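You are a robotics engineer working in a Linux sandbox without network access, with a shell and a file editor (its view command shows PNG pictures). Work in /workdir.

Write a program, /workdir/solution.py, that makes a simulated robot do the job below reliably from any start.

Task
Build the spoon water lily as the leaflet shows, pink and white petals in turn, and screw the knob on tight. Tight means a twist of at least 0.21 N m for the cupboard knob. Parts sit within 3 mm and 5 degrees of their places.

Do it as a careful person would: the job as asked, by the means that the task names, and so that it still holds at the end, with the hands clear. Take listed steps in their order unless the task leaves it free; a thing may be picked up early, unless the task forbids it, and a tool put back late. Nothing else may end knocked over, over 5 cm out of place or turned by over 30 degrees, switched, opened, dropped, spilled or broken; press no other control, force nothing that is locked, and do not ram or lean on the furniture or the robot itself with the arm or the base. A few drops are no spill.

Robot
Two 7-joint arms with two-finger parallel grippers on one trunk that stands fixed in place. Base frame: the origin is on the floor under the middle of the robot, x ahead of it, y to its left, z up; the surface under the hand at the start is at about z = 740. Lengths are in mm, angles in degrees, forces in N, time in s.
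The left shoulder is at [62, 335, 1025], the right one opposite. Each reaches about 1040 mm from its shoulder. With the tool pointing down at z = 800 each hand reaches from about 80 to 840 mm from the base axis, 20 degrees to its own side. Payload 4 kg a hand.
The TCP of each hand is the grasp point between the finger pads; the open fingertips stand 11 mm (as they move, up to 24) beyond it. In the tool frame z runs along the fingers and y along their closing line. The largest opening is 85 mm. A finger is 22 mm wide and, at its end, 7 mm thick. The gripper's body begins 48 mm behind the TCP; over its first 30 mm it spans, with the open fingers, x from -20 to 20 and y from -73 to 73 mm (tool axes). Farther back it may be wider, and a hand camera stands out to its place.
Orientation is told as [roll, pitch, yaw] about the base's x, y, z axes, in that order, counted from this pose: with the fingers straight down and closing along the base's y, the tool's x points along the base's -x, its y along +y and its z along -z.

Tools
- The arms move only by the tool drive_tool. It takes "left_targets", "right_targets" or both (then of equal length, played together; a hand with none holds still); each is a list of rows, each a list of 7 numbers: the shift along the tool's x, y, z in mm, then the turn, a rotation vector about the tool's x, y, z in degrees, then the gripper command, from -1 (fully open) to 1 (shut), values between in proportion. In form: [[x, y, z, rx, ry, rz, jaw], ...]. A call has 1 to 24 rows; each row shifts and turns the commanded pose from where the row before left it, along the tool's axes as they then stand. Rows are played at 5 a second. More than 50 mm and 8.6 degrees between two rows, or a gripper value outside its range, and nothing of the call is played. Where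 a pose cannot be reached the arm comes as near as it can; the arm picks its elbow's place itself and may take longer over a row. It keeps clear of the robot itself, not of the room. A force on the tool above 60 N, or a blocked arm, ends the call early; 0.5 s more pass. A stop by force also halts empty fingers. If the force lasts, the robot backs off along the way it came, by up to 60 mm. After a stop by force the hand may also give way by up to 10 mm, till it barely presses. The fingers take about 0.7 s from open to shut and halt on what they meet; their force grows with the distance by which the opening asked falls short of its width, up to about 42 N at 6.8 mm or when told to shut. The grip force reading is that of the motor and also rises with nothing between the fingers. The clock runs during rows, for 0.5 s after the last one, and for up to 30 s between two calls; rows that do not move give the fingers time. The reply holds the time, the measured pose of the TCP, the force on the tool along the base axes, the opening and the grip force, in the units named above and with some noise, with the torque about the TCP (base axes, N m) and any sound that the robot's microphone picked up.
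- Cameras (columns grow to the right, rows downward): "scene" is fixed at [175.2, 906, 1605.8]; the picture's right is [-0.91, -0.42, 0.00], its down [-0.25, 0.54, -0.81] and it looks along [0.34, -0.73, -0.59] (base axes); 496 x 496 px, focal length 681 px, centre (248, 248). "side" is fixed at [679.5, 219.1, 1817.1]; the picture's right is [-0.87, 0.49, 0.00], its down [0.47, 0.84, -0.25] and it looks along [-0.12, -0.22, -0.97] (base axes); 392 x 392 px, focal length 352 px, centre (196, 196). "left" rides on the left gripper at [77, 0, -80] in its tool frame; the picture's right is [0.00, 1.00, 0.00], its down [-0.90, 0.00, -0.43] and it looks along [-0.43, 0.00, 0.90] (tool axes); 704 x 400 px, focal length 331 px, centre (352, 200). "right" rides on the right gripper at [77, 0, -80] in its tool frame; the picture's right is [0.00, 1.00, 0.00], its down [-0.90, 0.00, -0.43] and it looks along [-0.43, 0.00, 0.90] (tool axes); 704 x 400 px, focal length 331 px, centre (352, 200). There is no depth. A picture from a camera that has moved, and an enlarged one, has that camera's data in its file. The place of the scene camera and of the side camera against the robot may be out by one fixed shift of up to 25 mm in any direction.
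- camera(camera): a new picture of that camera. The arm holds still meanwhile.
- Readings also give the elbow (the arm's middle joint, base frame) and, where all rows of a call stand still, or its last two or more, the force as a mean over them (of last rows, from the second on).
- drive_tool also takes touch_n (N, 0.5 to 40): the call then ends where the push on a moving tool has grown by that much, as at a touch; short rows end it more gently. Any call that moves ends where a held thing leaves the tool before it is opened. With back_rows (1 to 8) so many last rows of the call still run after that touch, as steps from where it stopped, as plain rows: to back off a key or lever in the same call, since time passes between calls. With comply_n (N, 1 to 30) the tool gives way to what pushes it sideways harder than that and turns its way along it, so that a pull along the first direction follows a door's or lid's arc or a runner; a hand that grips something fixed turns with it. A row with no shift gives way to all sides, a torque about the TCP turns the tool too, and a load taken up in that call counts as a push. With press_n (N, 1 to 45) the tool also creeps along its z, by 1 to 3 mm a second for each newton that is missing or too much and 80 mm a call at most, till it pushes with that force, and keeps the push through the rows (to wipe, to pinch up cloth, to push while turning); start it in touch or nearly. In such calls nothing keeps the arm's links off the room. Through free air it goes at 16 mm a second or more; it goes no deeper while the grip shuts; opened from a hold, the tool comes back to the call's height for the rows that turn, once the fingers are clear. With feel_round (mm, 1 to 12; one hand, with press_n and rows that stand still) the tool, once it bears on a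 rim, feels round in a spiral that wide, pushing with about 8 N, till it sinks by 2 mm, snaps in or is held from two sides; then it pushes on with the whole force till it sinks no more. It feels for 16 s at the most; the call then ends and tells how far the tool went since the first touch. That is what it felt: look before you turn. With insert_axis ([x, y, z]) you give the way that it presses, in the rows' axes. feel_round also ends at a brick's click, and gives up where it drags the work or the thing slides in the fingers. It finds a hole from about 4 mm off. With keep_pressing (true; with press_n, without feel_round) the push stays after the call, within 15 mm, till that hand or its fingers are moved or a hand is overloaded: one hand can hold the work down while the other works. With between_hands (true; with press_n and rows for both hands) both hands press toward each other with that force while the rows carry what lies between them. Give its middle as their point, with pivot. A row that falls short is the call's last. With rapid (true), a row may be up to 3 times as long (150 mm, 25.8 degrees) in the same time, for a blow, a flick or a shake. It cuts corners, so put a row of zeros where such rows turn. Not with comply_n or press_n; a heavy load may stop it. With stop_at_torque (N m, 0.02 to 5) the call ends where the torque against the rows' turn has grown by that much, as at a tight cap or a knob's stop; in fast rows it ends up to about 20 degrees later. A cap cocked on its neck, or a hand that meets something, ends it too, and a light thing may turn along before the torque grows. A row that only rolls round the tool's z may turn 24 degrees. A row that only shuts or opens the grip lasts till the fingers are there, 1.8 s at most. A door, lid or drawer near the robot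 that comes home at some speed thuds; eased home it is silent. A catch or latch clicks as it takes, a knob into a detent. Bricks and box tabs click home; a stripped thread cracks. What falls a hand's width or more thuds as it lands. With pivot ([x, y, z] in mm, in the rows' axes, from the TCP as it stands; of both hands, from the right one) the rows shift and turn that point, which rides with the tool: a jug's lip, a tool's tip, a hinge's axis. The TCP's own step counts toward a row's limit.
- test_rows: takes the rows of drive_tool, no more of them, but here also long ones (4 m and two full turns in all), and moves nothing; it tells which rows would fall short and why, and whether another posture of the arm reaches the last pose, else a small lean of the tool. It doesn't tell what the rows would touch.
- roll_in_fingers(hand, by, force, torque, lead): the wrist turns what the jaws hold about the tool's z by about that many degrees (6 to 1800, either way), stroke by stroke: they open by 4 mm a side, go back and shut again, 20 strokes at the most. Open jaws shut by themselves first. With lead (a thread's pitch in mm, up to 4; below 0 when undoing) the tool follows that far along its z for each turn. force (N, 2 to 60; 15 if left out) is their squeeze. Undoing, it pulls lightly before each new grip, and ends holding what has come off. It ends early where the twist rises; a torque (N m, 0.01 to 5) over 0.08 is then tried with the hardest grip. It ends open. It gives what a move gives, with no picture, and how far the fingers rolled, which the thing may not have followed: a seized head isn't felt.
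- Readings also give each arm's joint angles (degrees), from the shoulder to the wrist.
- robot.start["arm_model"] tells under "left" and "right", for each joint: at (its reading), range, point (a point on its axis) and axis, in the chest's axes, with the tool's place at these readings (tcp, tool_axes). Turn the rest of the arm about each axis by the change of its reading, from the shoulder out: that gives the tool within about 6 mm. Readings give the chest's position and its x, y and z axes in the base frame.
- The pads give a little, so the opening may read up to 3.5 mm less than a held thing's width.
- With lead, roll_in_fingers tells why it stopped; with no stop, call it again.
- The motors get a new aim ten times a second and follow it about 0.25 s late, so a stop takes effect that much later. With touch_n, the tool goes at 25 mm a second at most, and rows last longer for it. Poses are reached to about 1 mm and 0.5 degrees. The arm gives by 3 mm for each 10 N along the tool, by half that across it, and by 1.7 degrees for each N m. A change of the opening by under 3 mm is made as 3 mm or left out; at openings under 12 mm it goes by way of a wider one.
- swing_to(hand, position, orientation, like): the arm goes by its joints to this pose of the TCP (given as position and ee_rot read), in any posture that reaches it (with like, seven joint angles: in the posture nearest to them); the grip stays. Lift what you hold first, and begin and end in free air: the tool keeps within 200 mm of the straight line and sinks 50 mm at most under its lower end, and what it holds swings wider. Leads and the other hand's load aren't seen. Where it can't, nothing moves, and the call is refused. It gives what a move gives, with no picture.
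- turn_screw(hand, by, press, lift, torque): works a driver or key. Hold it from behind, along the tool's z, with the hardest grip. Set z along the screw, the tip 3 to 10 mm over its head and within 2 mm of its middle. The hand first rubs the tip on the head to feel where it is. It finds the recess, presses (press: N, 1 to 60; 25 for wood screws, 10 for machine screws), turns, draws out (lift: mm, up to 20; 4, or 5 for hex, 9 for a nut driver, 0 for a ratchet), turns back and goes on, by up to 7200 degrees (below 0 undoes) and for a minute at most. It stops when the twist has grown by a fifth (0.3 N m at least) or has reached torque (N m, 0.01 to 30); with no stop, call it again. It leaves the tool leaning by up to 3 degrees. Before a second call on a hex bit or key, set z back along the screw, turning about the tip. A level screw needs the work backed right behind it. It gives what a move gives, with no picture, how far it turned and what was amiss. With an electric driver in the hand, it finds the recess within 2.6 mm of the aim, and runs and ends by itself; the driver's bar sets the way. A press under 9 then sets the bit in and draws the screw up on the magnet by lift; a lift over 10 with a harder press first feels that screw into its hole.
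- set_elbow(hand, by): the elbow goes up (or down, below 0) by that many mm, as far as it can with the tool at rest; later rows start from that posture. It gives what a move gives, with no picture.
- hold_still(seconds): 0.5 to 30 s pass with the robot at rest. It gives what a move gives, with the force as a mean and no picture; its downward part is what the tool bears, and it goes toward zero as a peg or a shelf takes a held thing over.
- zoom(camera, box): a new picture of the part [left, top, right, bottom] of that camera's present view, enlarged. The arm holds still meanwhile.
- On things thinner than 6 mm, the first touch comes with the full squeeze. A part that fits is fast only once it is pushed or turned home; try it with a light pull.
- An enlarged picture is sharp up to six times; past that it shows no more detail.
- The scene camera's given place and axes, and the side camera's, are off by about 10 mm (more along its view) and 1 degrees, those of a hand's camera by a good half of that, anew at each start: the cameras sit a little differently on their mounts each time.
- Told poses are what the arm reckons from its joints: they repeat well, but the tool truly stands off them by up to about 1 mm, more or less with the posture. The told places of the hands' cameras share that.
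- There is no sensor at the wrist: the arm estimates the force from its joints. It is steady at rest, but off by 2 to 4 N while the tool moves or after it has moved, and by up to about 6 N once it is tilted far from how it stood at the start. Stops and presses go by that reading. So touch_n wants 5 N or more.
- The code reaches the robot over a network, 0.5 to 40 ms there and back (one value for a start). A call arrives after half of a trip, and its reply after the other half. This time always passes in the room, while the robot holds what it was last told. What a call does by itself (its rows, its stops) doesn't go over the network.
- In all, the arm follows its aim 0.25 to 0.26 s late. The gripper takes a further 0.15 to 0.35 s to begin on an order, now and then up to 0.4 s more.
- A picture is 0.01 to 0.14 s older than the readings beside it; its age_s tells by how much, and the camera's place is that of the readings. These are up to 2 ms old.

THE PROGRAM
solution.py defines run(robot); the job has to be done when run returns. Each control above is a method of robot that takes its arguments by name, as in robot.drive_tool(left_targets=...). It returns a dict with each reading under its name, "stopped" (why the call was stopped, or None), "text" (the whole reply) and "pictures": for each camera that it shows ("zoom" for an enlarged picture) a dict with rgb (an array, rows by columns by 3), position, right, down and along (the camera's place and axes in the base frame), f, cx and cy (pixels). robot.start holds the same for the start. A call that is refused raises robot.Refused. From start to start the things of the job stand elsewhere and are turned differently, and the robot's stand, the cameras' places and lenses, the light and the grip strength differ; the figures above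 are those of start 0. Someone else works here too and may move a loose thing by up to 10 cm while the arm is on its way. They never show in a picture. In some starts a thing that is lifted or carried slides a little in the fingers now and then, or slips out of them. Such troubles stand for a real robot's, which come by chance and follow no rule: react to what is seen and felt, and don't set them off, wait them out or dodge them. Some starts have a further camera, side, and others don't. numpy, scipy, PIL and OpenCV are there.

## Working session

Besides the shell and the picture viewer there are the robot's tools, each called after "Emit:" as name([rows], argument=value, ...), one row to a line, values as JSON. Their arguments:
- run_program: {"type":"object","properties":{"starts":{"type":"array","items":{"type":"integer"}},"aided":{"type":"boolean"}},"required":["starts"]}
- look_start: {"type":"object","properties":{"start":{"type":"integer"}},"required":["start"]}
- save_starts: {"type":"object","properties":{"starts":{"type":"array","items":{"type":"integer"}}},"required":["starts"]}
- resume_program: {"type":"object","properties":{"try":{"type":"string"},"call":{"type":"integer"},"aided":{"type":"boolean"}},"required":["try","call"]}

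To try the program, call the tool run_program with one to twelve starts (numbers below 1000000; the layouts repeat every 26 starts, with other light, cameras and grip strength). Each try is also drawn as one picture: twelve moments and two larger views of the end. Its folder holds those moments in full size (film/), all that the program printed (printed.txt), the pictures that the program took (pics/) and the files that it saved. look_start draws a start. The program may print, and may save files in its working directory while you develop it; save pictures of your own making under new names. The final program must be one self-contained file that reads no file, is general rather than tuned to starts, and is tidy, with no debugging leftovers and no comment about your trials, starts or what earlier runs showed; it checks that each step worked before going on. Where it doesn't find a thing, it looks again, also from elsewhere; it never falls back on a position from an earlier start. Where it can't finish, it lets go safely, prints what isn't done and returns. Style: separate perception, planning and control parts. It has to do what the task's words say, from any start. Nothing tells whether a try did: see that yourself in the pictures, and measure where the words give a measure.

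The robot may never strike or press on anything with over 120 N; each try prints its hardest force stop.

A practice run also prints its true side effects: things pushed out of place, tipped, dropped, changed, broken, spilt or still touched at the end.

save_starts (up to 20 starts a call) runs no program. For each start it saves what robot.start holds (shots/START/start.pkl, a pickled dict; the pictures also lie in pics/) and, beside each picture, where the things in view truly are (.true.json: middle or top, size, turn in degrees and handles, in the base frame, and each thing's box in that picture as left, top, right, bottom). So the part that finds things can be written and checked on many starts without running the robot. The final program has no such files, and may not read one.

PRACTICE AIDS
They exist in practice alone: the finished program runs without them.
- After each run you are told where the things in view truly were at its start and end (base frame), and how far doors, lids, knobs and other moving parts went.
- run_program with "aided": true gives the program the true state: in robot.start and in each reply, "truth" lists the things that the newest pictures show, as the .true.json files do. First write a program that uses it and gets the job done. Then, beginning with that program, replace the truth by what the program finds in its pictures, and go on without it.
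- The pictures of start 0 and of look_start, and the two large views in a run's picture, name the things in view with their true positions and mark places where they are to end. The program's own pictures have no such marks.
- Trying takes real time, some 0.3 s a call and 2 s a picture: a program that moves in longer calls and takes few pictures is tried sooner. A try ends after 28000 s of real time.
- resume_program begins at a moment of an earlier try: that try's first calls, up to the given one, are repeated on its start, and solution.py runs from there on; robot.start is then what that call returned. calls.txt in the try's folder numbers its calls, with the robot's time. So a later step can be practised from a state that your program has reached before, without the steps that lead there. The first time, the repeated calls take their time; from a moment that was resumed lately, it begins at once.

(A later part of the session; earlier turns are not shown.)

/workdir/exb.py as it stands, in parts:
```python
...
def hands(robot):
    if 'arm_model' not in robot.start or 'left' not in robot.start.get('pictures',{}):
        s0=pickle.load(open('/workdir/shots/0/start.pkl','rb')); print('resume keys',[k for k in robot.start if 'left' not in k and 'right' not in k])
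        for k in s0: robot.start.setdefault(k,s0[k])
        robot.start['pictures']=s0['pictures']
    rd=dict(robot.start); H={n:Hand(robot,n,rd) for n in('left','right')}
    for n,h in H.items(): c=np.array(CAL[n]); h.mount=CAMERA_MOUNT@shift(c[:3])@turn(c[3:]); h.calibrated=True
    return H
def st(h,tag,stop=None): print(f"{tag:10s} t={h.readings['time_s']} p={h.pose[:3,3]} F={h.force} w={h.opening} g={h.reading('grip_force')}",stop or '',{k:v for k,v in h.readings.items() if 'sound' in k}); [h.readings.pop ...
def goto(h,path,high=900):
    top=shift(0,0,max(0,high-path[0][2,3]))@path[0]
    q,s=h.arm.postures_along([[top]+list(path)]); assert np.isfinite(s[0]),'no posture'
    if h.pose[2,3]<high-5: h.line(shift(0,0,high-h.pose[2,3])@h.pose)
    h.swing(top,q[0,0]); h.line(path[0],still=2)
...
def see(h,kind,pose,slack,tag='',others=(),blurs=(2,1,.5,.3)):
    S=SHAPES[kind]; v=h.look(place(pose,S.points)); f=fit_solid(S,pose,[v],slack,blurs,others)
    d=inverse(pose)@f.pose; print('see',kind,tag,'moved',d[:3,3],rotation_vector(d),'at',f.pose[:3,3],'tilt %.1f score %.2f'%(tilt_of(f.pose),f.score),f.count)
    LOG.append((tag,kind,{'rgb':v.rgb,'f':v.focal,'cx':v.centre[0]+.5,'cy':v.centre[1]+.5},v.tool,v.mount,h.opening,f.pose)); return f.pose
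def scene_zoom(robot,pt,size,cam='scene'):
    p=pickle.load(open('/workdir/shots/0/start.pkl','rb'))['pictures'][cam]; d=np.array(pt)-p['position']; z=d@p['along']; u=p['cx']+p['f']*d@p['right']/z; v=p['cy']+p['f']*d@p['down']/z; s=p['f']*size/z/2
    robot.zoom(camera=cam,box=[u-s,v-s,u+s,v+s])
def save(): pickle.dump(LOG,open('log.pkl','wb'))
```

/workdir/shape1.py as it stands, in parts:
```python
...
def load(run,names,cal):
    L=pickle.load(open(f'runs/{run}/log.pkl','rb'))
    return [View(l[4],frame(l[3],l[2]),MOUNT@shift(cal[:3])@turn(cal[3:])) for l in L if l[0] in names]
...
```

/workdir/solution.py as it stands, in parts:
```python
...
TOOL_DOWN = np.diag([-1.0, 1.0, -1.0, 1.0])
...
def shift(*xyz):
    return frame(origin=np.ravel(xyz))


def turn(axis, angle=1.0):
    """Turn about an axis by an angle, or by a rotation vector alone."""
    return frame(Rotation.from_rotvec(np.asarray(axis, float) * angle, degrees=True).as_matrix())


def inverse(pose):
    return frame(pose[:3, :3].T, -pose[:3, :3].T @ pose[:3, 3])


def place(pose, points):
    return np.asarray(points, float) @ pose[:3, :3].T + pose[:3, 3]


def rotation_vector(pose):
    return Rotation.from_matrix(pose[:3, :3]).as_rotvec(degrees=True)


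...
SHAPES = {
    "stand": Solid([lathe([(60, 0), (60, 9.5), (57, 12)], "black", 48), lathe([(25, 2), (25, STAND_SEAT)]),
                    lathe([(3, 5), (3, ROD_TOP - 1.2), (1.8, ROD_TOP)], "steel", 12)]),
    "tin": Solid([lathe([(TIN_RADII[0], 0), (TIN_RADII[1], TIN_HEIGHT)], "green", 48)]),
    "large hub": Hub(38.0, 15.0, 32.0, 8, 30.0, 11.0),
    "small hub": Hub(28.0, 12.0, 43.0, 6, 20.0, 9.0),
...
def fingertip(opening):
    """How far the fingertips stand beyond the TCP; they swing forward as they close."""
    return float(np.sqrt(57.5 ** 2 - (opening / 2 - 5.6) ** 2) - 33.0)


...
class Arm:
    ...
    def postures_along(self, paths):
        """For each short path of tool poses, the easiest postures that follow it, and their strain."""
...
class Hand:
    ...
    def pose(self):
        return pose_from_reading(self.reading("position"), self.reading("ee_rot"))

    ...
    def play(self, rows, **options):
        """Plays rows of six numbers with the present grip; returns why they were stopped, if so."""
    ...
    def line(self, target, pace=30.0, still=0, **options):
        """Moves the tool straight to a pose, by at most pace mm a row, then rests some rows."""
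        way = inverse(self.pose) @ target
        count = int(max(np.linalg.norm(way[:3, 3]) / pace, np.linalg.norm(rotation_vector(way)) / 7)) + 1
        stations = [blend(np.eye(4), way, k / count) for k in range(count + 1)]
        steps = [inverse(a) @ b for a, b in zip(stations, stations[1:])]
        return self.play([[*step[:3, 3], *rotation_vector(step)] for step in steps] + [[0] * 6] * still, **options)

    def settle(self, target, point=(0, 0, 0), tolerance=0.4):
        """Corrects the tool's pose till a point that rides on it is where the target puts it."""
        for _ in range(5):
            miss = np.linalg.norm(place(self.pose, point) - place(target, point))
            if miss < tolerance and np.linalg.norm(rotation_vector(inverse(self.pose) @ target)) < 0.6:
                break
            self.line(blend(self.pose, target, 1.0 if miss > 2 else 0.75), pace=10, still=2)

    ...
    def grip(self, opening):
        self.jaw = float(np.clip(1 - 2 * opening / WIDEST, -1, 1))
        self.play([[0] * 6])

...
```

```bash
cd /workdir && cat exb.py ex4.py dev.py showlog.py mont.py truth.py
```

```text
import pickle, time
np.set_printoptions(precision=2,suppress=True,linewidth=170)
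CAL={'right':[-3.459,-3.819,-3.377,-0.075,0.594,-0.435],'left':[-6.9,1.24,-5.06,0.44,-0.5,-0.34]}
LOG=[]
def hands(robot):
    if 'arm_model' not in robot.start or 'left' not in robot.start.get('pictures',{}):
        s0=pickle.load(open('/workdir/shots/0/start.pkl','rb')); print('resume keys',[k for k in robot.start if 'left' not in k and 'right' not in k])
        for k in s0: robot.start.setdefault(k,s0[k])
        robot.start['pictures']=s0['pictures']
    rd=dict(robot.start); H={n:Hand(robot,n,rd) for n in('left','right')}
    for n,h in H.items(): c=np.array(CAL[n]); h.mount=CAMERA_MOUNT@shift(c[:3])@turn(c[3:]); h.calibrated=True
    return H
def st(h,tag,stop=None): print(f"{tag:10s} t={h.readings['time_s']} p={h.pose[:3,3]} F={h.force} w={h.opening} g={h.reading('grip_force')}",stop or '',{k:v for k,v in h.readings.items() if 'sound' in k}); [h.readings.pop(k) for k in list(h.readings) if 'sound' in k]
def goto(h,path,high=900):
    top=shift(0,0,max(0,high-path[0][2,3]))@path[0]
    q,s=h.arm.postures_along([[top]+list(path)]); assert np.isfinite(s[0]),'no posture'
    if h.pose[2,3]<high-5: h.line(shift(0,0,high-h.pose[2,3])@h.pose)
    h.swing(top,q[0,0]); h.line(path[0],still=2)
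def best(h,paths):
    q,s=h.arm.postures_along(paths); print('strain',s); return int(np.argmin(s))
def see(h,kind,pose,slack,tag='',others=(),blurs=(2,1,.5,.3)):
    S=SHAPES[kind]; v=h.look(place(pose,S.points)); f=fit_solid(S,pose,[v],slack,blurs,others)
    d=inverse(pose)@f.pose; print('see',kind,tag,'moved',d[:3,3],rotation_vector(d),'at',f.pose[:3,3],'tilt %.1f score %.2f'%(tilt_of(f.pose),f.score),f.count)
    LOG.append((tag,kind,{'rgb':v.rgb,'f':v.focal,'cx':v.centre[0]+.5,'cy':v.centre[1]+.5},v.tool,v.mount,h.opening,f.pose)); return f.pose
def scene_zoom(robot,pt,size,cam='scene'):
    p=pickle.load(open('/workdir/shots/0/start.pkl','rb'))['pictures'][cam]; d=np.array(pt)-p['position']; z=d@p['along']; u=p['cx']+p['f']*d@p['right']/z; v=p['cy']+p['f']*d@p['down']/z; s=p['f']*size/z/2
    robot.zoom(camera=cam,box=[u-s,v-s,u+s,v+s])
def save(): pickle.dump(LOG,open('log.pkl','wb'))
def run(robot):
    H=hands(robot); R=H['right']; L=H['left']
    try:
        goto(L,[shift(350,480,1000)@turn(Z,90)@TOOL_DOWN])
        stand=shift(654.1,-133.3,739.6); tin=shift(396.6,-260,739.4)
        G=[turn(Z,a)@shift(49.9,0,8.3)@turn(Y,36.4)@TOOL_DOWN@turn(Z,s)@shift(0,0,-fingertip(9)) for a in range(0,360,45) for s in(90,-90)]
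        k=best(R,[[tin@g@shift(0,0,-50),tin@g,stand@shift(0,0,130)@g,stand@shift(0,0,20)@g] for g in G[6:12]]); g=G[6+k]
        R.grip(9); goto(R,[tin@g@shift(0,0,-50),tin@g])
        tin=see(R,'tin',tin,[3,3,.5,.3,.3,.01],'pre')
        R.line(tin@g@shift(0,0,-12)); R.settle(tin@g@shift(0,0,-12)); st(R,'down',R.line(tin@g,touch_n=8))
        R.grip(0); st(R,'grip'); R.line(shift(0,0,40)@R.pose,still=2); st(R,'lifted')
        held=inverse(R.pose)@see(R,'tin',R.pose@inverse(g),[3,3,3,4,4,.01],'held')
        goto(R,[stand@shift(0,0,125)@inverse(held),stand@shift(0,0,20)@inverse(held)])
        stand=see(R,'stand',stand,[2,2,.5,.1,.1,.01],'stand',[(SHAPES['tin'],R.pose@held)])
        held=inverse(R.pose)@see(R,'tin',R.pose@held,[3,3,3,4,4,.01],'held')
        T=stand@shift(0,0,114)@inverse(held); R.line(T); R.settle(T,held[:3,3]); see(R,'tin',R.pose@held,[3,3,3,4,4,.01],'over'); st(R,'over')
        st(R,'in',R.line(stand@shift(0,0,100)@inverse(held),touch_n=6))
        st(R,'in',R.line(stand@shift(0,0,10)@inverse(held),touch_n=6)); print('tin z',(inverse(stand)@R.pose@held)[:3,3]); print(R.readings['text'][:120])
        R.grip(14); st(R,'open'); R.line(R.pose@shift(0,0,-50),still=2)
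        see(R,'tin',stand@shift(0,0,20),[3,3,3,4,4,.01],'placed')
        hub=shift(504,-536.5,739.4)@turn(Z,174.7)
        G=[turn(Z,a)@shift(0,0,32-9+fingertip(30))@TOOL_DOWN for a in range(0,360,30)]
        k=best(R,[[hub@g@shift(0,0,-50),hub@g] for g in G]); g=G[k]
        R.grip(42); goto(R,[hub@g@shift(0,0,-50),hub@g])
        hub=see(R,'large hub',hub,[3,3,1,.3,.3,3],'pre')
        R.line(hub@g@shift(0,0,-12)); R.settle(hub@g@shift(0,0,-12)); st(R,'down',R.line(hub@g,touch_n=8))
        R.grip(0); st(R,'grip'); R.line(shift(0,0,40)@R.pose,still=2); st(R,'lifted')
        held=inverse(R.pose)@see(R,'large hub',R.pose@inverse(g),[3,3,3,4,4,3],'held')
        A=[stand@turn(Z,a) for a in range(0,360,30)]; k=best(R,[[a@shift(0,0,z)@inverse(held) for z in(125,20)] for a in A]); a=A[k]
        goto(R,[a@shift(0,0,z)@inverse(held) for z in(125,20)])
        a=see(R,'stand',a,[2,2,.5,.1,.1,.01],'stand',[(SHAPES['large hub'],R.pose@held),(SHAPES['tin'],stand@shift(0,0,20))])
        held=inverse(R.pose)@see(R,'large hub',R.pose@held,[3,3,3,4,4,3],'held')
        T=a@shift(0,0,114)@inverse(held); R.line(T); R.settle(T,held[:3,3]); st(R,'over')
        st(R,'in',R.line(a@shift(0,0,100)@inverse(held),touch_n=6))
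        st(R,'in',R.line(a@shift(0,0,10)@inverse(held),touch_n=8)); print('hub z',(inverse(stand)@R.pose@held)[:3,3])
        R.grip(42); st(R,'open'); R.line(R.pose@shift(0,0,-60),still=2)
        hub=see(R,'large hub',a@shift(0,0,21.5),[3,3,5,2,2,3],'placed'); print(hub.round(4).tolist())
        scene_zoom(robot,stand[:3,3]+[0,0,50],200)
    finally: save()
import glob,pickle
from mont import mont
exec(''.join(open(f).read() for f in sorted(glob.glob('/workdir/src/*.py'))))
np.set_printoptions(precision=2,suppress=True,linewidth=170)
def draw(view,solid,pose,col=(0,255,0),img=None,sp=1.0):
    img=view.rgb[:,:,::-1].copy() if img is None else img
    l,d,o,t=solid.visible_edges(place(inverse(pose),view.eye),sp); P=place(pose,l)
    for u in view.project(P[view.shows(P)]): cv2.circle(img,(int(u[0]*16),int(u[1]*16)),8,col,-1,cv2.LINE_AA,4)
    return img
def start(s): return pickle.load(open(f'/workdir/shots/{s}/start.pkl','rb'))
from dev import *
import sys
L=pickle.load(open(f'runs/{sys.argv[1]}/log.pkl','rb')); ims=[]
idx=[int(a) for a in sys.argv[2:]] or range(len(L))
for i in idx:
    tag,kind,pic,tool,mount,w,pose=L[i]; v=View(pic,tool,mount,[(fingers_solid(round(w)),tool)])
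    im=draw(v,SHAPES[kind],pose,sp=1.5); cv2.putText(im,f'{i} {tag} {kind}',(5,20),0,.7,(0,255,255),2); ims.append(im)
mont(ims,'v/a.png',3 if len(ims)>4 else 2,0.7 if len(ims)>4 else 1)
import sys, cv2, numpy as np
def mont(files, out, cols=2, scale=1.0, labels=True):
    ims=[cv2.imread(f) if isinstance(f,str) else f for f in files]
    h=max(i.shape[0] for i in ims); w=max(i.shape[1] for i in ims)
    rows=(len(ims)+cols-1)//cols
    M=np.zeros((rows*h,cols*w,3),np.uint8)
    for k,i in enumerate(ims):
        r,c=divmod(k,cols); M[r*h:r*h+i.shape[0],c*w:c*w+i.shape[1]]=i
        if labels and isinstance(files[k],str):
            cv2.putText(M,'/'.join(files[k].split('/')[-3::2]),(c*w+4,r*h+14),0,0.45,(0,255,255),1)
    if scale!=1: M=cv2.resize(M,None,fx=scale,fy=scale,interpolation=cv2.INTER_AREA if scale<1 else cv2.INTER_CUBIC)
    cv2.imwrite(out,M)
if __name__=='__main__':
    mont(sys.argv[4:],sys.argv[1],int(sys.argv[2]),float(sys.argv[3]))
import json,glob
def truth(s):
    T={}
    for f in glob.glob(f'/workdir/shots/{s}/pics/*.true.json'):
        for t in json.load(open(f))['things']:
            T[(t['name'],tuple(t['centre']))]=t
    return sorted(T.values(),key=lambda t:t['name'])
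if __name__=='__main__':
    for s in range(26):
        print('start',s)
        for t in truth(s): print('   ',t['name'],t['centre'],t['size'],t['yaw'],t['tilt'],{k:v for k,v in t.items() if k not in('name','centre','size','yaw','tilt','box','foot_top_z')})
```

```bash
cd /workdir && python3 showlog.py 009_start0; ls runs/009_start0 runs/009_start0/pics | head -50; cat runs/009_start0/printed.txt; grep -A18 '^start 0' v/truth.txt
```

```text
runs/009_start0:
calls.txt
film
film.png
log.pkl
pics
printed.txt
solution.py

runs/009_start0/pics:
000_left.json
000_left.png
000_right.json
000_right.png
000_scene.json
000_scene.png
000_side.json
000_side.png
008_zoom.json
008_zoom.png
018_zoom.json
018_zoom.png
023_zoom.json
023_zoom.png
024_zoom.json
024_zoom.png
030_zoom.json
030_zoom.png
036_zoom.json
036_zoom.png
043_zoom.json
043_zoom.png
054_zoom.json
054_zoom.png
059_zoom.json
059_zoom.png
060_zoom.json
060_zoom.png
067_zoom.json
067_zoom.png
068_zoom.json
068_zoom.png
strain [inf inf inf inf inf inf]
see tin pre moved [ 0.77  0.18 -0.77] [ 0.13  0.45 -0.  ] at [ 397.37 -259.82  738.63] tilt 0.5 score 0.47 218
down       t=28.4 p=[ 352.4 -214.3  767.2] F=[-1.5  3.2  0.4] w=8.1 g=0.1  {}
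grip       t=29.6 p=[ 352.5 -214.4  767.2] F=[-1.6  2.3  1.3] w=4.0 g=38.1  {}
lifted     t=30.9 p=[ 351.8 -213.9  807.5] F=[-1.4  2.9 -1.7] w=4.0 g=38.1  {}
see tin held moved [ 2.2  -1.22  1.36] [-5.85 -2.12 -0.  ] at [ 399.24 -260.66  780.27] tilt 5.9 score 0.23 181
see stand stand moved [ 0.67 -0.41  1.1 ] [-0.2   0.01 -0.  ] at [ 654.77 -133.71  740.7 ] tilt 0.2 score 0.79 311
see tin held moved [-1.2   1.79  2.58] [ 1.68 -3.65  0.  ] at [ 653.02 -131.22  867.89] tilt 4.0 score 0.57 177
see tin over moved [-0.24  0.24  0.11] [-0.23 -0.04  0.  ] at [ 654.3  -133.22  855.01] tilt 0.6 score 0.57 176
over       t=40.6 p=[611.2 -90.3 886.7] F=[-2.6  2.9 -0.6] w=4.0 g=38.2  {}
in         t=41.7 p=[611.3 -90.2 872.7] F=[-1.5  2.1  1.4] w=4.0 g=37.8  {}
in         t=46.1 p=[611.8 -89.6 790.3] F=[-0.9  1.   1.1] w=4.0 g=38.0 stopped in row 4 (right hand): the force on the tool changed by as much as was asked; the commanded pose now lies on the row's line, as far along as the tool got {}
tin z [ 0.61  0.74 18.35]
time_s: 46.1
left_position: [350.9, 479.7, 1000.2]
left_ee_rot: [0.1, -0.3, 90.0]
left_force: [-0.7, -0.2, 2.3]
left_ft_
open       t=47.7 p=[611.6 -91.  789.3] F=[-1.3  1.   1.7] w=14.0 g=0.1  {}
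see tin placed moved [ 1.11 -0.42 -0.96] [-0.1  -1.49 -0.  ] at [ 655.89 -134.06  759.74] tilt 1.5 score 0.53 206
strain [0.   0.   0.   0.   0.   0.38 0.12 0.   0.   0.   0.   0.  ]
see large hub pre moved [-0.11 -0.07  0.25] [-0.04  0.25 -0.01] at [ 504.12 -536.44  739.65] tilt 0.3 score 0.83 512
down       t=67.2 p=[ 504.  -535.6  786. ] F=[-1.7  1.4  0.5] w=42.0 g=0.0  {}
grip       t=69.0 p=[ 504.  -535.6  786.2] F=[-2.5  1.3  0.2] w=30.0 g=42.0  {}
lifted     t=70.3 p=[ 503.8 -535.9  825.8] F=[-2.9 -0.6 -0.8] w=30.0 g=42.0  {}
see large hub held moved [0.15 0.2  0.22] [0.29 0.13 0.23] at [ 503.97 -535.95  779.29] tilt 0.5 score 0.83 328
strain [0.17 0.54 0.   0.   0.   0.   0.   0.   0.   0.   0.   0.  ]
see stand stand moved [-0.14  0.43  0.37] [ 0. -0. -0.] at [ 654.33 -133.61  741.07] tilt 0.2 score 0.78 105
see large hub held moved [-0.14 -0.21  0.15] [-0.3   0.05 -0.07] at [ 654.61 -133.4   865.84] tilt 0.6 score 0.82 329
over       t=82.0 p=[ 654.1 -133.2  901.6] F=[-2.6  0.7 -0.4] w=30.0 g=41.4  {}
in         t=83.1 p=[ 654.8 -133.4  887.3] F=[-1.5  0.9 -0.6] w=30.0 g=41.3  {}
in         t=87.2 p=[ 653.9 -133.1  810.5] F=[-3.3  0.3  0.8] w=30.0 g=41.9 stopped in row 3 (right hand): the force on the tool changed by as much as was asked; the commanded pose now lies on the row's line, as far along as the tool got {}
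hub z [-0.79  0.49 23.44]
open       t=88.3 p=[ 653.9 -133.1  810.5] F=[-2.9  0.6  0.5] w=42.0 g=0.0  {}
see large hub placed moved [-0.1   0.46  2.74] [-0.26  0.1  -0.12] at [ 653.89 -133.38  765.31] tilt 0.4 score 0.77 513
[[0.5018, -0.865, -0.0028, 653.8929], [0.865, 0.5017, 0.0073, -133.3764], [-0.0049, -0.0061, 1.0, 765.3102], [0.0, 0.0, 0.0, 1.0]]
start 0
    large hub [503.0, -536.0, 756.0] [76.0, 76.0, 32.0] 174.0 0 {}
    lily stand [654.0, -133.0, 795.0] [120.0, 120.0, 111.0] -77.0 0 {}
    small hub [479.0, -406.0, 761.0] [56.0, 56.0, 43.0] -51.0 0 {}
    soup spoon [414.0, 233.0, 743.0] [82.0, 38.0, 40.0] -74.0 23 {}
    soup spoon [589.0, 327.0, 743.0] [82.0, 38.0, 40.0] -172.0 23 {}
    soup spoon [501.0, -61.0, 743.0] [82.0, 38.0, 40.0] -147.0 23 {}
    soup spoon [524.0, 128.0, 743.0] [82.0, 38.0, 40.0] -85.0 23 {}
    soup spoon [662.0, 211.0, 763.0] [82.0, 38.0, 40.0] -110.0 14 {}
    soup spoon [759.0, 260.0, 743.0] [82.0, 38.0, 40.0] 110.0 23 {}
    soup spoon [822.0, 147.0, 743.0] [82.0, 38.0, 40.0] 163.0 23 {}
    soup spoon [736.0, 2.0, 743.0] [82.0, 38.0, 40.0] 116.0 24 {}
    tart tin [396.0, -260.0, 748.0] [113.0, 113.0, 16.0] -119.0 0 {}
    teaspoon [729.0, -423.0, 760.0] [60.0, 28.0, 35.0] -156.0 1 {}
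    teaspoon [721.0, -294.0, 760.0] [60.0, 28.0, 35.0] -86.0 1 {}
    teaspoon [868.0, -415.0, 742.0] [60.0, 28.0, 35.0] 50.0 28 {}
    teaspoon [768.0, -370.0, 742.0] [60.0, 28.0, 35.0] 12.0 30 {}
start 1
    large hub [381.0, -159.0, 756.0] [76.0, 76.0, 32.0] 94.0 0 {}
```

View /workdir/v/a.png

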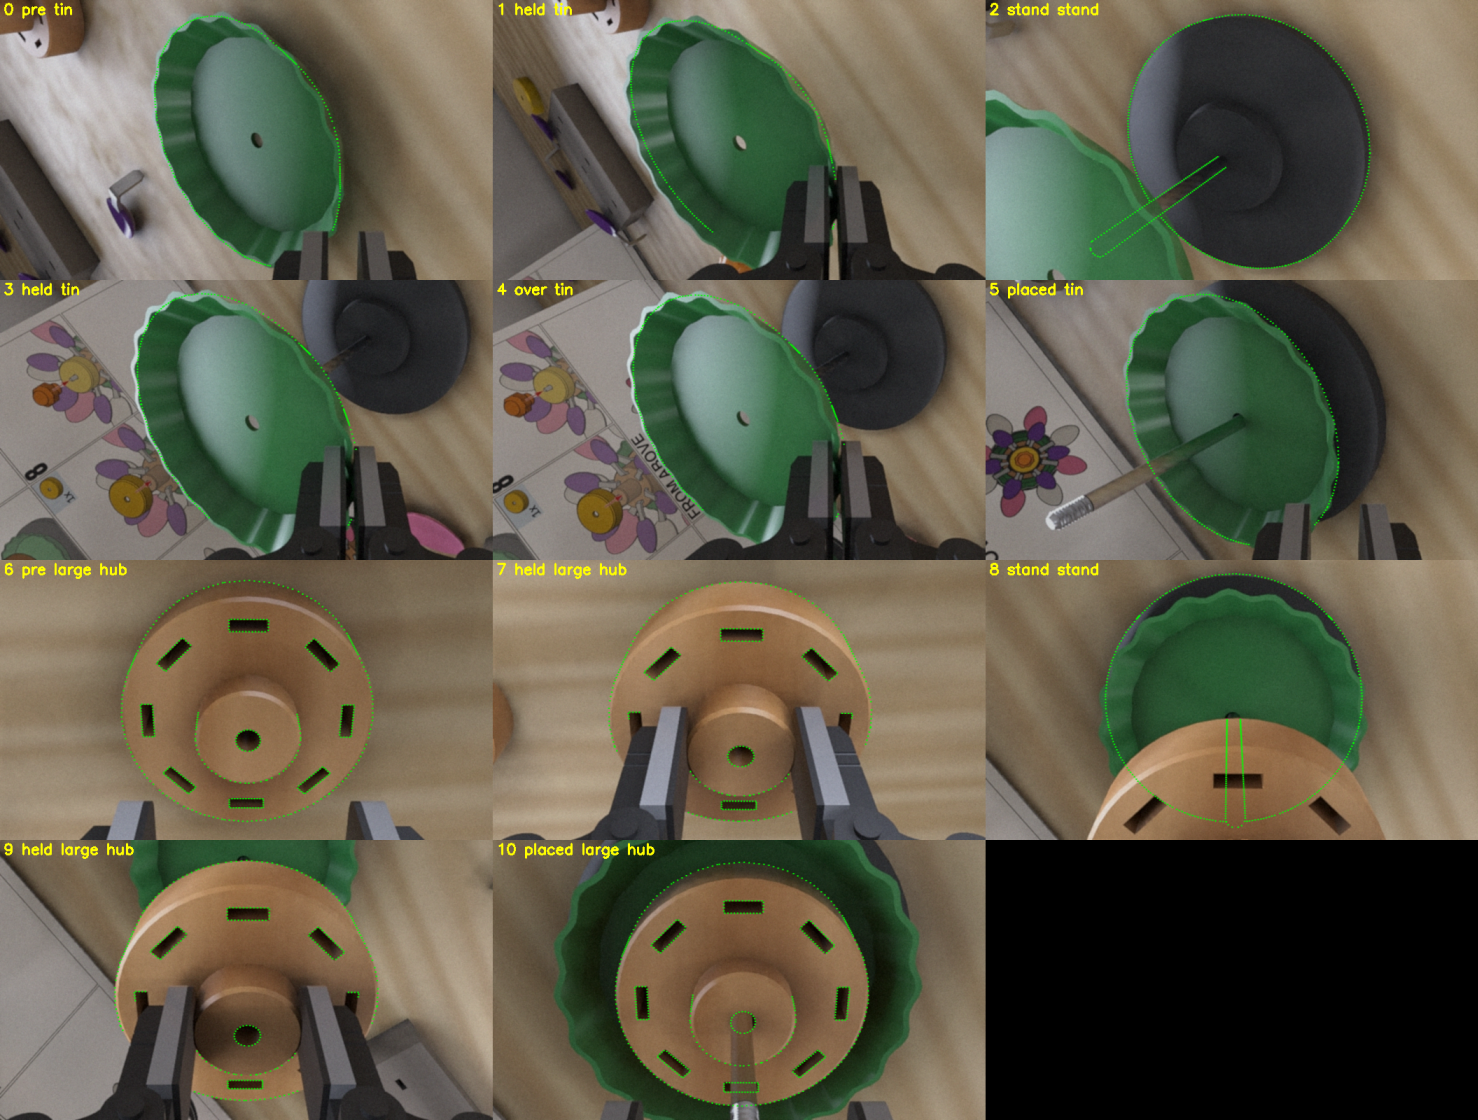

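View /workdir/start0/pics/000_scene.png

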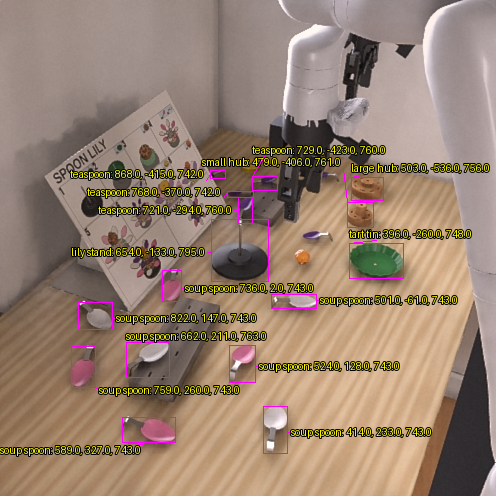

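```bash
cd /workdir && python3 -c "
import json
d=json.load(open('shots/0/pics/000_left.true.json')); print([k for k in d]); 
for t in d['things'][:4]: print(t)
"; cat shape4.py | head -30; cat runs/009_start0/calls.txt | tail -8; cat grip1.py
```

```text
['time_s', 'things']
{'name': 'lily stand', 'centre': [654.0, -133.0, 795.0], 'size': [120.0, 120.0, 111.0], 'yaw': -77.0, 'tilt': 0, 'foot_top_z': [740.0, 851.0], 'box': [180, 213, 264, 301]}
{'name': 'tart tin', 'centre': [396.0, -260.0, 748.0], 'size': [113.0, 113.0, 16.0], 'yaw': -119.0, 'tilt': 0, 'foot_top_z': [740.0, 756.0], 'box': [16, 4, 123, 114]}
{'name': 'large hub', 'centre': [503.0, -536.0, 756.0], 'size': [76.0, 76.0, 32.0], 'yaw': 174.0, 'tilt': 0, 'foot_top_z': [740.0, 772.0]}
{'name': 'soup spoon', 'centre': [414.0, 233.0, 743.0], 'size': [82.0, 38.0, 40.0], 'yaw': -74.0, 'tilt': 23, 'foot_top_z': [709.0, 778.0], 'box': [464, 66, 542, 103]}
from shape1 import *
import shape2,sys
def lathe(prof,tag=None,n=32,**k): return Convex(np.vstack([ring(r,z,n) for r,z in prof]),tag,**k)
def hole(r,z): return Mark(ring(r,z,24))
def stand(r1,h1,r2,h2,rb,hb,tag): return Solid([lathe([(r1,0),(r1,h1),(r2,h2)],'black',48,crease=30),lathe([(rb,2),(rb,hb)],'plain'),lathe([(3,5),(3,109.8),(1.8,111)],'steel',12)])
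def tin(r0,r1,h,rh,t,tag): return Solid([lathe([(r0,0),(r1,h)],'green',48,crease=170)],[])
def knob(rf,hf,rn,hn,r,h1,h2,rt,h,tag): return Solid([lathe([(rf,0),(rf,hf),(rn,hn+.5)],'orange',crease=170),lathe([(rn,hn),(r,h1),(r,h2),(rt,h)],'orange',crease=170)])
def disc(r,h,c,rh,tag): return Solid([lathe([(r,0),(r,h-c),(r-c,h)],'yellow',crease=170)],[hole(rh,h)])
def hub(r,h,rb,hb,rs,sw,st,rh,tag,n=8):
    sl=[Mark(place(turn(Z,360/n*k),[[rs-st/2,-sw/2,h],[rs+st/2,-sw/2,h],[rs+st/2,sw/2,h],[rs-st/2,sw/2,h]])) for k in range(n)]
    return Solid([lathe([(r,0),(r,h-1),(r-1,h)],'plain',crease=170),lathe([(rb,1),(rb,hb-1),(rb-1,hb)],'plain',crease=170)],sl+[hole(rh,hb)])
ims=[]
def go(fn,name,P,T,fixed=(),cal=0.0):
    shape2.spoon=fn; V=load('007_start0',name,CALR)
    import io,contextlib
    f=io.StringIO()
    with contextlib.redirect_stdout(f): Q,s,T=shape2.optimise(V,P,T,[k for k in P if k not in fixed],'',cal,CALR)
    print(name,f.getvalue().split('\n')[-3]); ims.extend(draw(v,s,T,sp=1.5)[:,152:552] for v in V[-2:])
go(stand,['stand','rod'],dict(r1=60,h1=7,r2=55,h2=10,rb=25,hb=19),shift(653.9,-133.2,739.5))
go(tin,['tin'],dict(r0=45,r1=56,h=15,rh=3.5,t=1.5),shift(396.7,-260,739.5),('rh','t'))
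go(knob,['knob'],dict(rf=9,hf=2,rn=7,hn=4,r=15.3,h1=10,h2=19,rt=10.5,h=26),shift(538.6,-195.6,739.5))
go(disc,['disc'],dict(r=25,h=12,c=1,rh=3.5),shift(807,-509,739.5),('c',))
go(hub,['large'],dict(r=38,h=20,rb=15,hb=32,rs=30,sw=11,st=3.8,rh=3.5),shift(504,-536.5,739.4)@turn(Z,174.7),('rs',))
go(lambda **k:hub(n=6,**k),['small'],dict(r=28,h=20,rb=12,hb=43,rs=20,sw=9,st=3.8,rh=3.5),shift(479.2,-407,739.2)@turn(Z,-51),('hb',))
mont(ims[:2]+ims[3:8]+ims[-1:],'v/a.png',4)
49 81.2 s zoom
50 82.0 s drive_tool
51 83.1 s drive_tool
52 87.2 s drive_tool
53 88.3 s drive_tool
54 89.8 s drive_tool
55 89.8 s zoom
56 89.8 s zoom
from shape1 import *
L=pickle.load(open('runs/008_start0/log.pkl','rb'))
CALL=np.array([-6.9,1.24,-5.06,0.44,-0.5,-0.34])
ims=[]
for k in range(0,12,3):
    l=L[k]; v=View(l[4],frame(l[3],l[2]),MOUNT@shift(CALL[:3])@turn(CALL[3:])); T=frame(L[k+1][1][1],L[k+1][1][0])
    # rectify on the tool plane that faces the camera
    n=T[:3,:3].T@(v.eye-T[:3,3]); ax=Y if abs(n[0])>abs(n[1]) else X
    s=2.5; u,w=np.meshgrid(np.arange(-130,130,1/s),np.arange(-220,40,1/s))
    P=u[...,None]*ax+w[...,None]*Z; px=v.project(place(T,P)).astype(np.float32)
    im=cv2.remap(v.rgb[:,:,::-1].copy(),px[...,0],px[...,1],cv2.INTER_CUBIC); im=(255*(im/255.)**.6).astype(np.uint8)
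    for a in range(-120,130,20): cv2.line(im,(int((a+130)*s),0),(int((a+130)*s),12),(0,255,255)); cv2.putText(im,str(a),(int((a+130)*s)-12,24),0,.35,(0,255,255))
    for a in range(-200,40,20): cv2.putText(im,str(a),(0,int((a+220)*s)+4),0,.35,(0,255,255))
    for a in range(-120,130,20):
        for b in range(-200,40,20): cv2.circle(im,(int((a+130)*s),int((b+220)*s)),1,(0,255,0),-1)
    print(k,ax,n,L[k+1][2]); ims.append(im)
mont(ims[:3]+[cv2.resize(np.vstack([L[k][4]['rgb'][:,:,::-1] for k in (2,5)]),(572,650))],'v/a.png',2)
```

View /workdir/start0/pics/000_left.png

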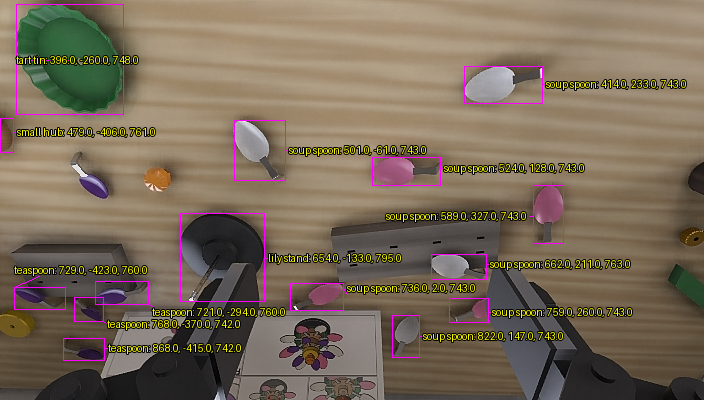

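```bash
cd /workdir && cat > ex5.py <<'EOF'
def spoon_at(c,yaw,tilt,kind):
    mid=[39.6,0,20] if 'tea' not in kind else [28.6,0,17.5]
    return shift(*c)@turn(Z,yaw)@turn(Y,tilt)@shift(-np.array(mid))
def spoon_grasp(S,along,past,pitch,side):
    tip=place(S.stem,[along,0,0])
    return shift(tip)@turn(Y,pitch)@turn(Z,180 if side=='B' else 0)@TOOL_DOWN@shift(0,0,past-fingertip(S.width))
def do_spoon(robot,h,kind,sp,hub,hubkind,slots,sides,pitch,along=11,past=3,press=15):
    S=SHAPES[kind]; HB=SHAPES[hubkind]
    C=[(k,s) for k in slots for s in sides]
    def paths(k,s):
        g=spoon_grasp(S,along,past,pitch,s); return [sp@g@shift(0,0,-40),sp@g],[hub@HB.slots[k]@shift(0,0,z)@g for z in(30,-18)]
    s1=h.arm.postures_along([paths(*c)[0] for c in C])[1]; s2=h.arm.postures_along([paths(*c)[1] for c in C])[1]
    k,side=C[int(np.argmin(s1+s2))]; print('-----',kind,'slot',k,side,(s1+s2).min()); g=spoon_grasp(S,along,past,pitch,side)
    h.grip(24); goto(h,paths(k,side)[0])
    sp=see(h,kind,sp,[3,3,1,1,2,4],'pre')
    h.line(sp@g@shift(0,0,-12)); h.settle(sp@g@shift(0,0,-12)); sp=see(h,kind,sp,[1,1,1,1,2,2],'near'); st(h,'down',h.line(sp@g,touch_n=8))
    h.grip(0); st(h,'grip'); h.line(shift(0,0,40)@h.pose,still=2); st(h,'lifted')
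    held=inverse(h.pose)@see(h,kind,h.pose@inverse(g),[2,1,2,3,4,2],'held')
    goto(h,[hub@HB.slots[k]@shift(0,0,z)@inverse(held) for z in(30,-18)])
    hub=see(h,hubkind,hub,[2,2,1,.3,.3,3],'hub',[(S,h.pose@held)])
    held=inverse(h.pose)@see(h,kind,h.pose@held,[1,1,1,2,2,2],'held2')
    slot=hub@HB.slots[k]; T=slot@shift(0,0,2.5)@inverse(held); h.line(T); h.settle(T,held[:3,3]); st(h,'over')
    def depth(tag): d=inverse(slot)@h.pose@held; print(tag,'tip',d[:3,3],rotation_vector(d))
    depth('over'); see(h,hubkind,hub,[2,2,1,.3,.3,3],'over',[(S,h.pose@held)])
    st(h,'in',h.line(slot@shift(0,0,-22)@inverse(held),pace=2,touch_n=7)); depth('touch')
    ax=(h.pose[:3,:3].T@-Z).tolist()
    st(h,'press',h.play([[0]*6]*8,press_n=press,insert_axis=ax)); depth('press'); print(h.readings['text'][-300:])
    see(h,kind,h.pose@held,[2,1,2,3,4,2],'pressed')
    h.grip(16); st(h,'open'); h.line(shift(0,0,40)@h.pose,still=2)
    d=inverse(slot)@see(h,kind,slot@shift(0,0,-15),[2,2,4,3,4,3],'placed'); print('placed',d[:3,3],rotation_vector(d))
    hub=see(h,hubkind,hub,[2,2,1,.3,.3,3],'after',[(S,slot@d)])
    return hub,k
def run(robot):
    H=hands(robot); R=H['right']; L=H['left']
    try:
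        hub=shift(653.9,-133.4,764.2)@turn(Z,59.9)
        hub,k=do_spoon(robot,R,'white spoon',spoon_at([501,-61,742.5],-147,23,'w'),hub,'large hub',[2,4],'A',5)
        scene_zoom(robot,hub[:3,3]+[0,0,20],200)
        hub,k=do_spoon(robot,R,'pink spoon',spoon_at([524,128,742.5],-85,23,'w'),hub,'large hub',[1,3,5],'B',5,press=25)
        scene_zoom(robot,hub[:3,3]+[0,0,20],200)
    finally: save()
EOF
cat src/*.py exb.py ex5.py > solution.py
```

```text
(no output)
```

Emit:
resume_program(try="009_start0", call=56)

```text
start 0: the program crashed; ended at 150 s after 50 calls; force stops 0; side effects: sl low spoon3 is still touched; picture: runs/010_start0/film.png
truly, at the start (base frame, mm): lily stand middle [654.0, -133.0, 795.0], turned -77.0 degrees; tart tin middle [396.0, -260.0, 748.0], turned -119.0 degrees; large hub middle [503.0, -536.0, 756.0], turned 174.0 degrees; soup spoon middle [414.0, 233.0, 743.0], turned -74.0 degrees; soup spoon middle [589.0, 327.0, 743.0], turned -172.0 degrees; soup spoon middle [501.0, -61.0, 743.0], turned -147.0 degrees; soup spoon middle [524.0, 128.0, 743.0], turned -85.0 degrees; soup spoon middle [662.0, 211.0, 763.0], turned -110.0 degrees; soup spoon middle [759.0, 260.0, 743.0], turned 110.0 degrees; soup spoon middle [822.0, 147.0, 743.0], turned 163.0 degrees; soup spoon middle [736.0, 2.0, 743.0], turned 116.0 degrees; small hub middle [479.0, -406.0, 761.0], turned -51.0 degrees; teaspoon middle [729.0, -423.0, 760.0], turned -156.0 degrees; teaspoon middle [721.0, -294.0, 760.0], turned -86.0 degrees; teaspoon middle [868.0, -415.0, 742.0], turned 50.0 degrees; teaspoon middle [768.0, -370.0, 742.0], turned 12.0 degrees
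truly, at the end (base frame, mm): lily stand middle [654.0, -133.0, 795.0], turned -77.0 degrees; tart tin middle [654.0, -134.0, 770.0], turned -119.0 degrees; large hub middle [654.0, -132.0, 780.0], turned 59.0 degrees; soup spoon middle [414.0, 233.0, 743.0], turned -74.0 degrees; soup spoon middle [589.0, 327.0, 743.0], turned -172.0 degrees; soup spoon middle [595.0, -97.0, 787.0], turned 149.0 degrees; soup spoon middle [524.0, 128.0, 868.0], turned -85.0 degrees; soup spoon middle [662.0, 211.0, 763.0], turned -110.0 degrees; soup spoon middle [759.0, 260.0, 743.0], turned 110.0 degrees; soup spoon middle [822.0, 147.0, 743.0], turned 163.0 degrees; soup spoon middle [736.0, 2.0, 743.0], turned 116.0 degrees; small hub middle [479.0, -406.0, 761.0], turned -51.0 degrees; teaspoon middle [729.0, -423.0, 760.0], turned -156.0 degrees; teaspoon middle [721.0, -294.0, 760.0], turned -86.0 degrees; teaspoon middle [868.0, -415.0, 742.0], turned 50.0 degrees; teaspoon middle [768.0, -370.0, 742.0], turned 12.0 degrees
  769.78] tilt 3.3 score 0.58 55
open       t=130.5 p=[ 619.6 -110.9  811.1] F=[-1.4  1.2  0.3] w=16.0 g=0.2  {}
see white spoon placed moved [-1.62 -0.58 -0.94] [ 0.64  2.35 -0.19] at [ 630.4  -117.8   769.38] tilt 2.5 score 0.69 114
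placed [ -1.62  -0.58 -15.94] [ 0.64  2.35 -0.19]
see large hub after moved [ 0.28 -0.5  -0.08] [-0.01  0.01 -0.37] at [ 655.23 -132.56  765.27] tilt 0.1 score 0.80 455
----- pink spoon slot 1 B 0.0
see pink spoon pre moved [0.68 0.36 0.79] [-0.11 -0.37  0.59] at [520.58 171.2  740.02] tilt 22.6 score 0.81 221
see pink spoon near moved [ 0.12  0.13 -0.31] [-0.01 -0.2  -0.06] at [520.72 171.22 739.68] tilt 22.4 score 0.80 212
down       t=145.8 p=[523.3 143.1 775.1] F=[-1.6  0.1  0.2] w=24.1 g=0.0  {}
grip       t=147.1 p=[523.3 143.1 775.2] F=[-2.6  0.7  0.1] w=10.0 g=41.2  {}
lifted     t=148.4 p=[523.2 142.8 815.5] F=[-2.4  0.1 -0.5] w=10.0 g=42.2  {}
see pink spoon held moved [-0.37 -0.03  0.15] [0.11 0.2  0.08] at [520.54 171.41 779.95] tilt 22.7 score 0.79 161
Traceback (most recent call last):
  File "solution.py", line 700, in run
    hub,k=do_spoon(robot,R,'pink spoon',spoon_at([524,128,742.5],-85,23,'w'),hub,'large hub',[1,3,5],'B',5,press=25)
          ~~~~~~~~^^^^^^^^^^^^^^^^^^^^^^^^^^^^^^^^^^^^^^^^^^^^^^^^^^^^^^^^^^^^^^^^^^^^^^^^^^^^^^^^^^^^^^^^^^^^^^^^^^
  File "solution.py", line 680, in do_spoon
    goto(h,[hub@HB.slots[k]@shift(0,0,z)@inverse(held) for z in(30,-18)])
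    ~~~~^^^^^^^^^^^^^^^^^^^^^^^^^^^^^^^^^^^^^^^^^^^^^^^^^^^^^^^^^^^^^^^^^
  File "solution.py", line 651, in goto
    h.swing(top,q[0,0]); h.line(path[0],still=2)
    ~~~~~~~^^^^^^^^^^^^
  File "solution.py", line 608, in swing
    return self.call("swing_to", hand=self.name, position=position, orientation=orientation,
           ~~~~~~~~~^^^^^^^^^^^^^^^^^^^^^^^^^^^^^^^^^^^^^^^^^^^^^^^^^^^^^^^^^^^^^^^^^^^^^^^^
  File "solution.py", line 577, in call
    reply = getattr(self.robot, control)(**arguments)
Refused: it found no way there; nothing moved
```

```bash
cd /workdir && cat runs/010_start0/printed.txt | head -60; python3 showlog.py 010_start0; ls runs/010_start0/pics | tail -30
```

```text
resume keys ['stopped', 'text', 'time_s', 'chest position', 'chest axes', '5.11 times; it has an f, cx and cy of its own', 'pictures', 'arm_model']
----- white spoon slot 2 A 0.9025040557027029
see white spoon pre moved [-0.88 -0.45  0.22] [-0.2  -0.76  0.49] at [538.48 -36.12 740.11] tilt 22.2 score 0.76 144
see white spoon near moved [-0.06  0.05 -0.41] [ 0.29 -0.03 -0.03] at [538.68 -36.05 739.75] tilt 22.2 score 0.74 120
down       t=110.8 p=[515.5 -51.3 775.2] F=[-3.1  1.6  0.3] w=24.1 g=0.0  {}
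grip       t=112.1 p=[515.7 -51.5 775.3] F=[-3.7  1.7 -0.4] w=10.0 g=41.8  {}
lifted     t=113.4 p=[515.4 -51.7 815.7] F=[-3.2  1.8 -1. ] w=10.0 g=41.5  {}
see white spoon held moved [0.41 0.04 0.9 ] [-0.02  0.64 -0.06] at [538.6  -36.64 780.51] tilt 23.0 score 0.77 49
see large hub hub moved [ 1.11 -0.23  1.14] [-0.04 -0.   -0.03] at [ 654.66 -132.55  765.34] tilt 0.0 score 0.79 495
see white spoon held2 moved [-0.41 -0.18  0.35] [-0.34  0.47  0.11] at [ 627.83 -118.06  814.16] tilt 0.5 score 0.77 49
over       t=123.5 p=[ 618.7 -111.8  830.5] F=[-1.1  1.2 -0.9] w=10.0 g=41.7  {}
over tip [-0.1   0.2   2.18] [-0.06 -0.23 -0.05]
see large hub over moved [-0.19  0.23 -0.13] [ 0.03 -0.04 -0.02] at [ 654.36 -132.6   765.22] tilt 0.0 score 0.77 467
in         t=126.8 p=[ 618.7 -111.6  811.8] F=[-1.5 -0.2  2.5] w=10.0 g=41.9 stopped in row 13 (right hand): the force on the tool changed by as much as was asked; the commanded pose now lies on the row's line, as far along as the tool got {}
touch tip [ -0.14   0.1  -16.48] [ 0.04 -0.03 -0.05]
press      t=128.9 p=[ 619.1 -111.1  811.4] F=[-5.2  0.1 14.3] w=10.0 g=41.5  {}
press tip [ -0.6   -0.74 -16.78] [-0.26  0.47 -0.13]
: 10.0
right_grip_force: 41.5
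right_joint angles: [23.8, 50.4, 1.4, 73.0, 3.1, 54.0, -54.9]
right_elbow: [359.0, -204.1, 1293.2]
right joints allow a turn about the tool's z of: [160.0, -260.0]
chest position: [-0.2, 0.1, 1024.9]
chest axes: [[1.0, 0.0, 0.0004], [0.0, 1.0, 0.0], [-0.0004, 0.0, 1.0]]
see white spoon pressed moved [-1.15 -1.33  1.22] [-1.93  1.93  1.01] at [ 631.26 -116.59  769.78] tilt 3.3 score 0.58 55
open       t=130.5 p=[ 619.6 -110.9  811.1] F=[-1.4  1.2  0.3] w=16.0 g=0.2  {}
see white spoon placed moved [-1.62 -0.58 -0.94] [ 0.64  2.35 -0.19] at [ 630.4  -117.8   769.38] tilt 2.5 score 0.69 114
placed [ -1.62  -0.58 -15.94] [ 0.64  2.35 -0.19]
see large hub after moved [ 0.28 -0.5  -0.08] [-0.01  0.01 -0.37] at [ 655.23 -132.56  765.27] tilt 0.1 score 0.80 455
----- pink spoon slot 1 B 0.0
see pink spoon pre moved [0.68 0.36 0.79] [-0.11 -0.37  0.59] at [520.58 171.2  740.02] tilt 22.6 score 0.81 221
see pink spoon near moved [ 0.12  0.13 -0.31] [-0.01 -0.2  -0.06] at [520.72 171.22 739.68] tilt 22.4 score 0.80 212
down       t=145.8 p=[523.3 143.1 775.1] F=[-1.6  0.1  0.2] w=24.1 g=0.0  {}
grip       t=147.1 p=[523.3 143.1 775.2] F=[-2.6  0.7  0.1] w=10.0 g=41.2  {}
lifted     t=148.4 p=[523.2 142.8 815.5] F=[-2.4  0.1 -0.5] w=10.0 g=42.2  {}
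see pink spoon held moved [-0.37 -0.03  0.15] [0.11 0.2  0.08] at [520.54 171.41 779.95] tilt 22.7 score 0.79 161
Traceback (most recent call last):
  File "solution.py", line 700, in run
    hub,k=do_spoon(robot,R,'pink spoon',spoon_at([524,128,742.5],-85,23,'w'),hub,'large hub',[1,3,5],'B',5,press=25)
          ~~~~~~~~^^^^^^^^^^^^^^^^^^^^^^^^^^^^^^^^^^^^^^^^^^^^^^^^^^^^^^^^^^^^^^^^^^^^^^^^^^^^^^^^^^^^^^^^^^^^^^^^^^
  File "solution.py", line 680, in do_spoon
    goto(h,[hub@HB.slots[k]@shift(0,0,z)@inverse(held) for z in(30,-18)])
    ~~~~^^^^^^^^^^^^^^^^^^^^^^^^^^^^^^^^^^^^^^^^^^^^^^^^^^^^^^^^^^^^^^^^^
  File "solution.py", line 651, in goto
    h.swing(top,q[0,0]); h.line(path[0],still=2)
    ~~~~~~~^^^^^^^^^^^^
  File "solution.py", line 608, in swing
    return self.call("swing_to", hand=self.name, position=position, orientation=orientation,
           ~~~~~~~~~^^^^^^^^^^^^^^^^^^^^^^^^^^^^^^^^^^^^^^^^^^^^^^^^^^^^^^^^^^^^^^^^^^^^^^^^
  File "solution.py", line 577, in call
    reply = getattr(self.robot, control)(**arguments)
069_zoom.json
069_zoom.png
075_zoom.json
075_zoom.png
083_zoom.json
083_zoom.png
088_zoom.json
088_zoom.png
093_zoom.json
093_zoom.png
094_zoom.json
094_zoom.png
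097_zoom.json
097_zoom.png
101_zoom.json
101_zoom.png
104_zoom.json
104_zoom.png
105_zoom.json
105_zoom.png
106_zoom.json
106_zoom.png
112_zoom.json
112_zoom.png
120_zoom.json
120_zoom.png
124_zoom.json
124_zoom.png
```

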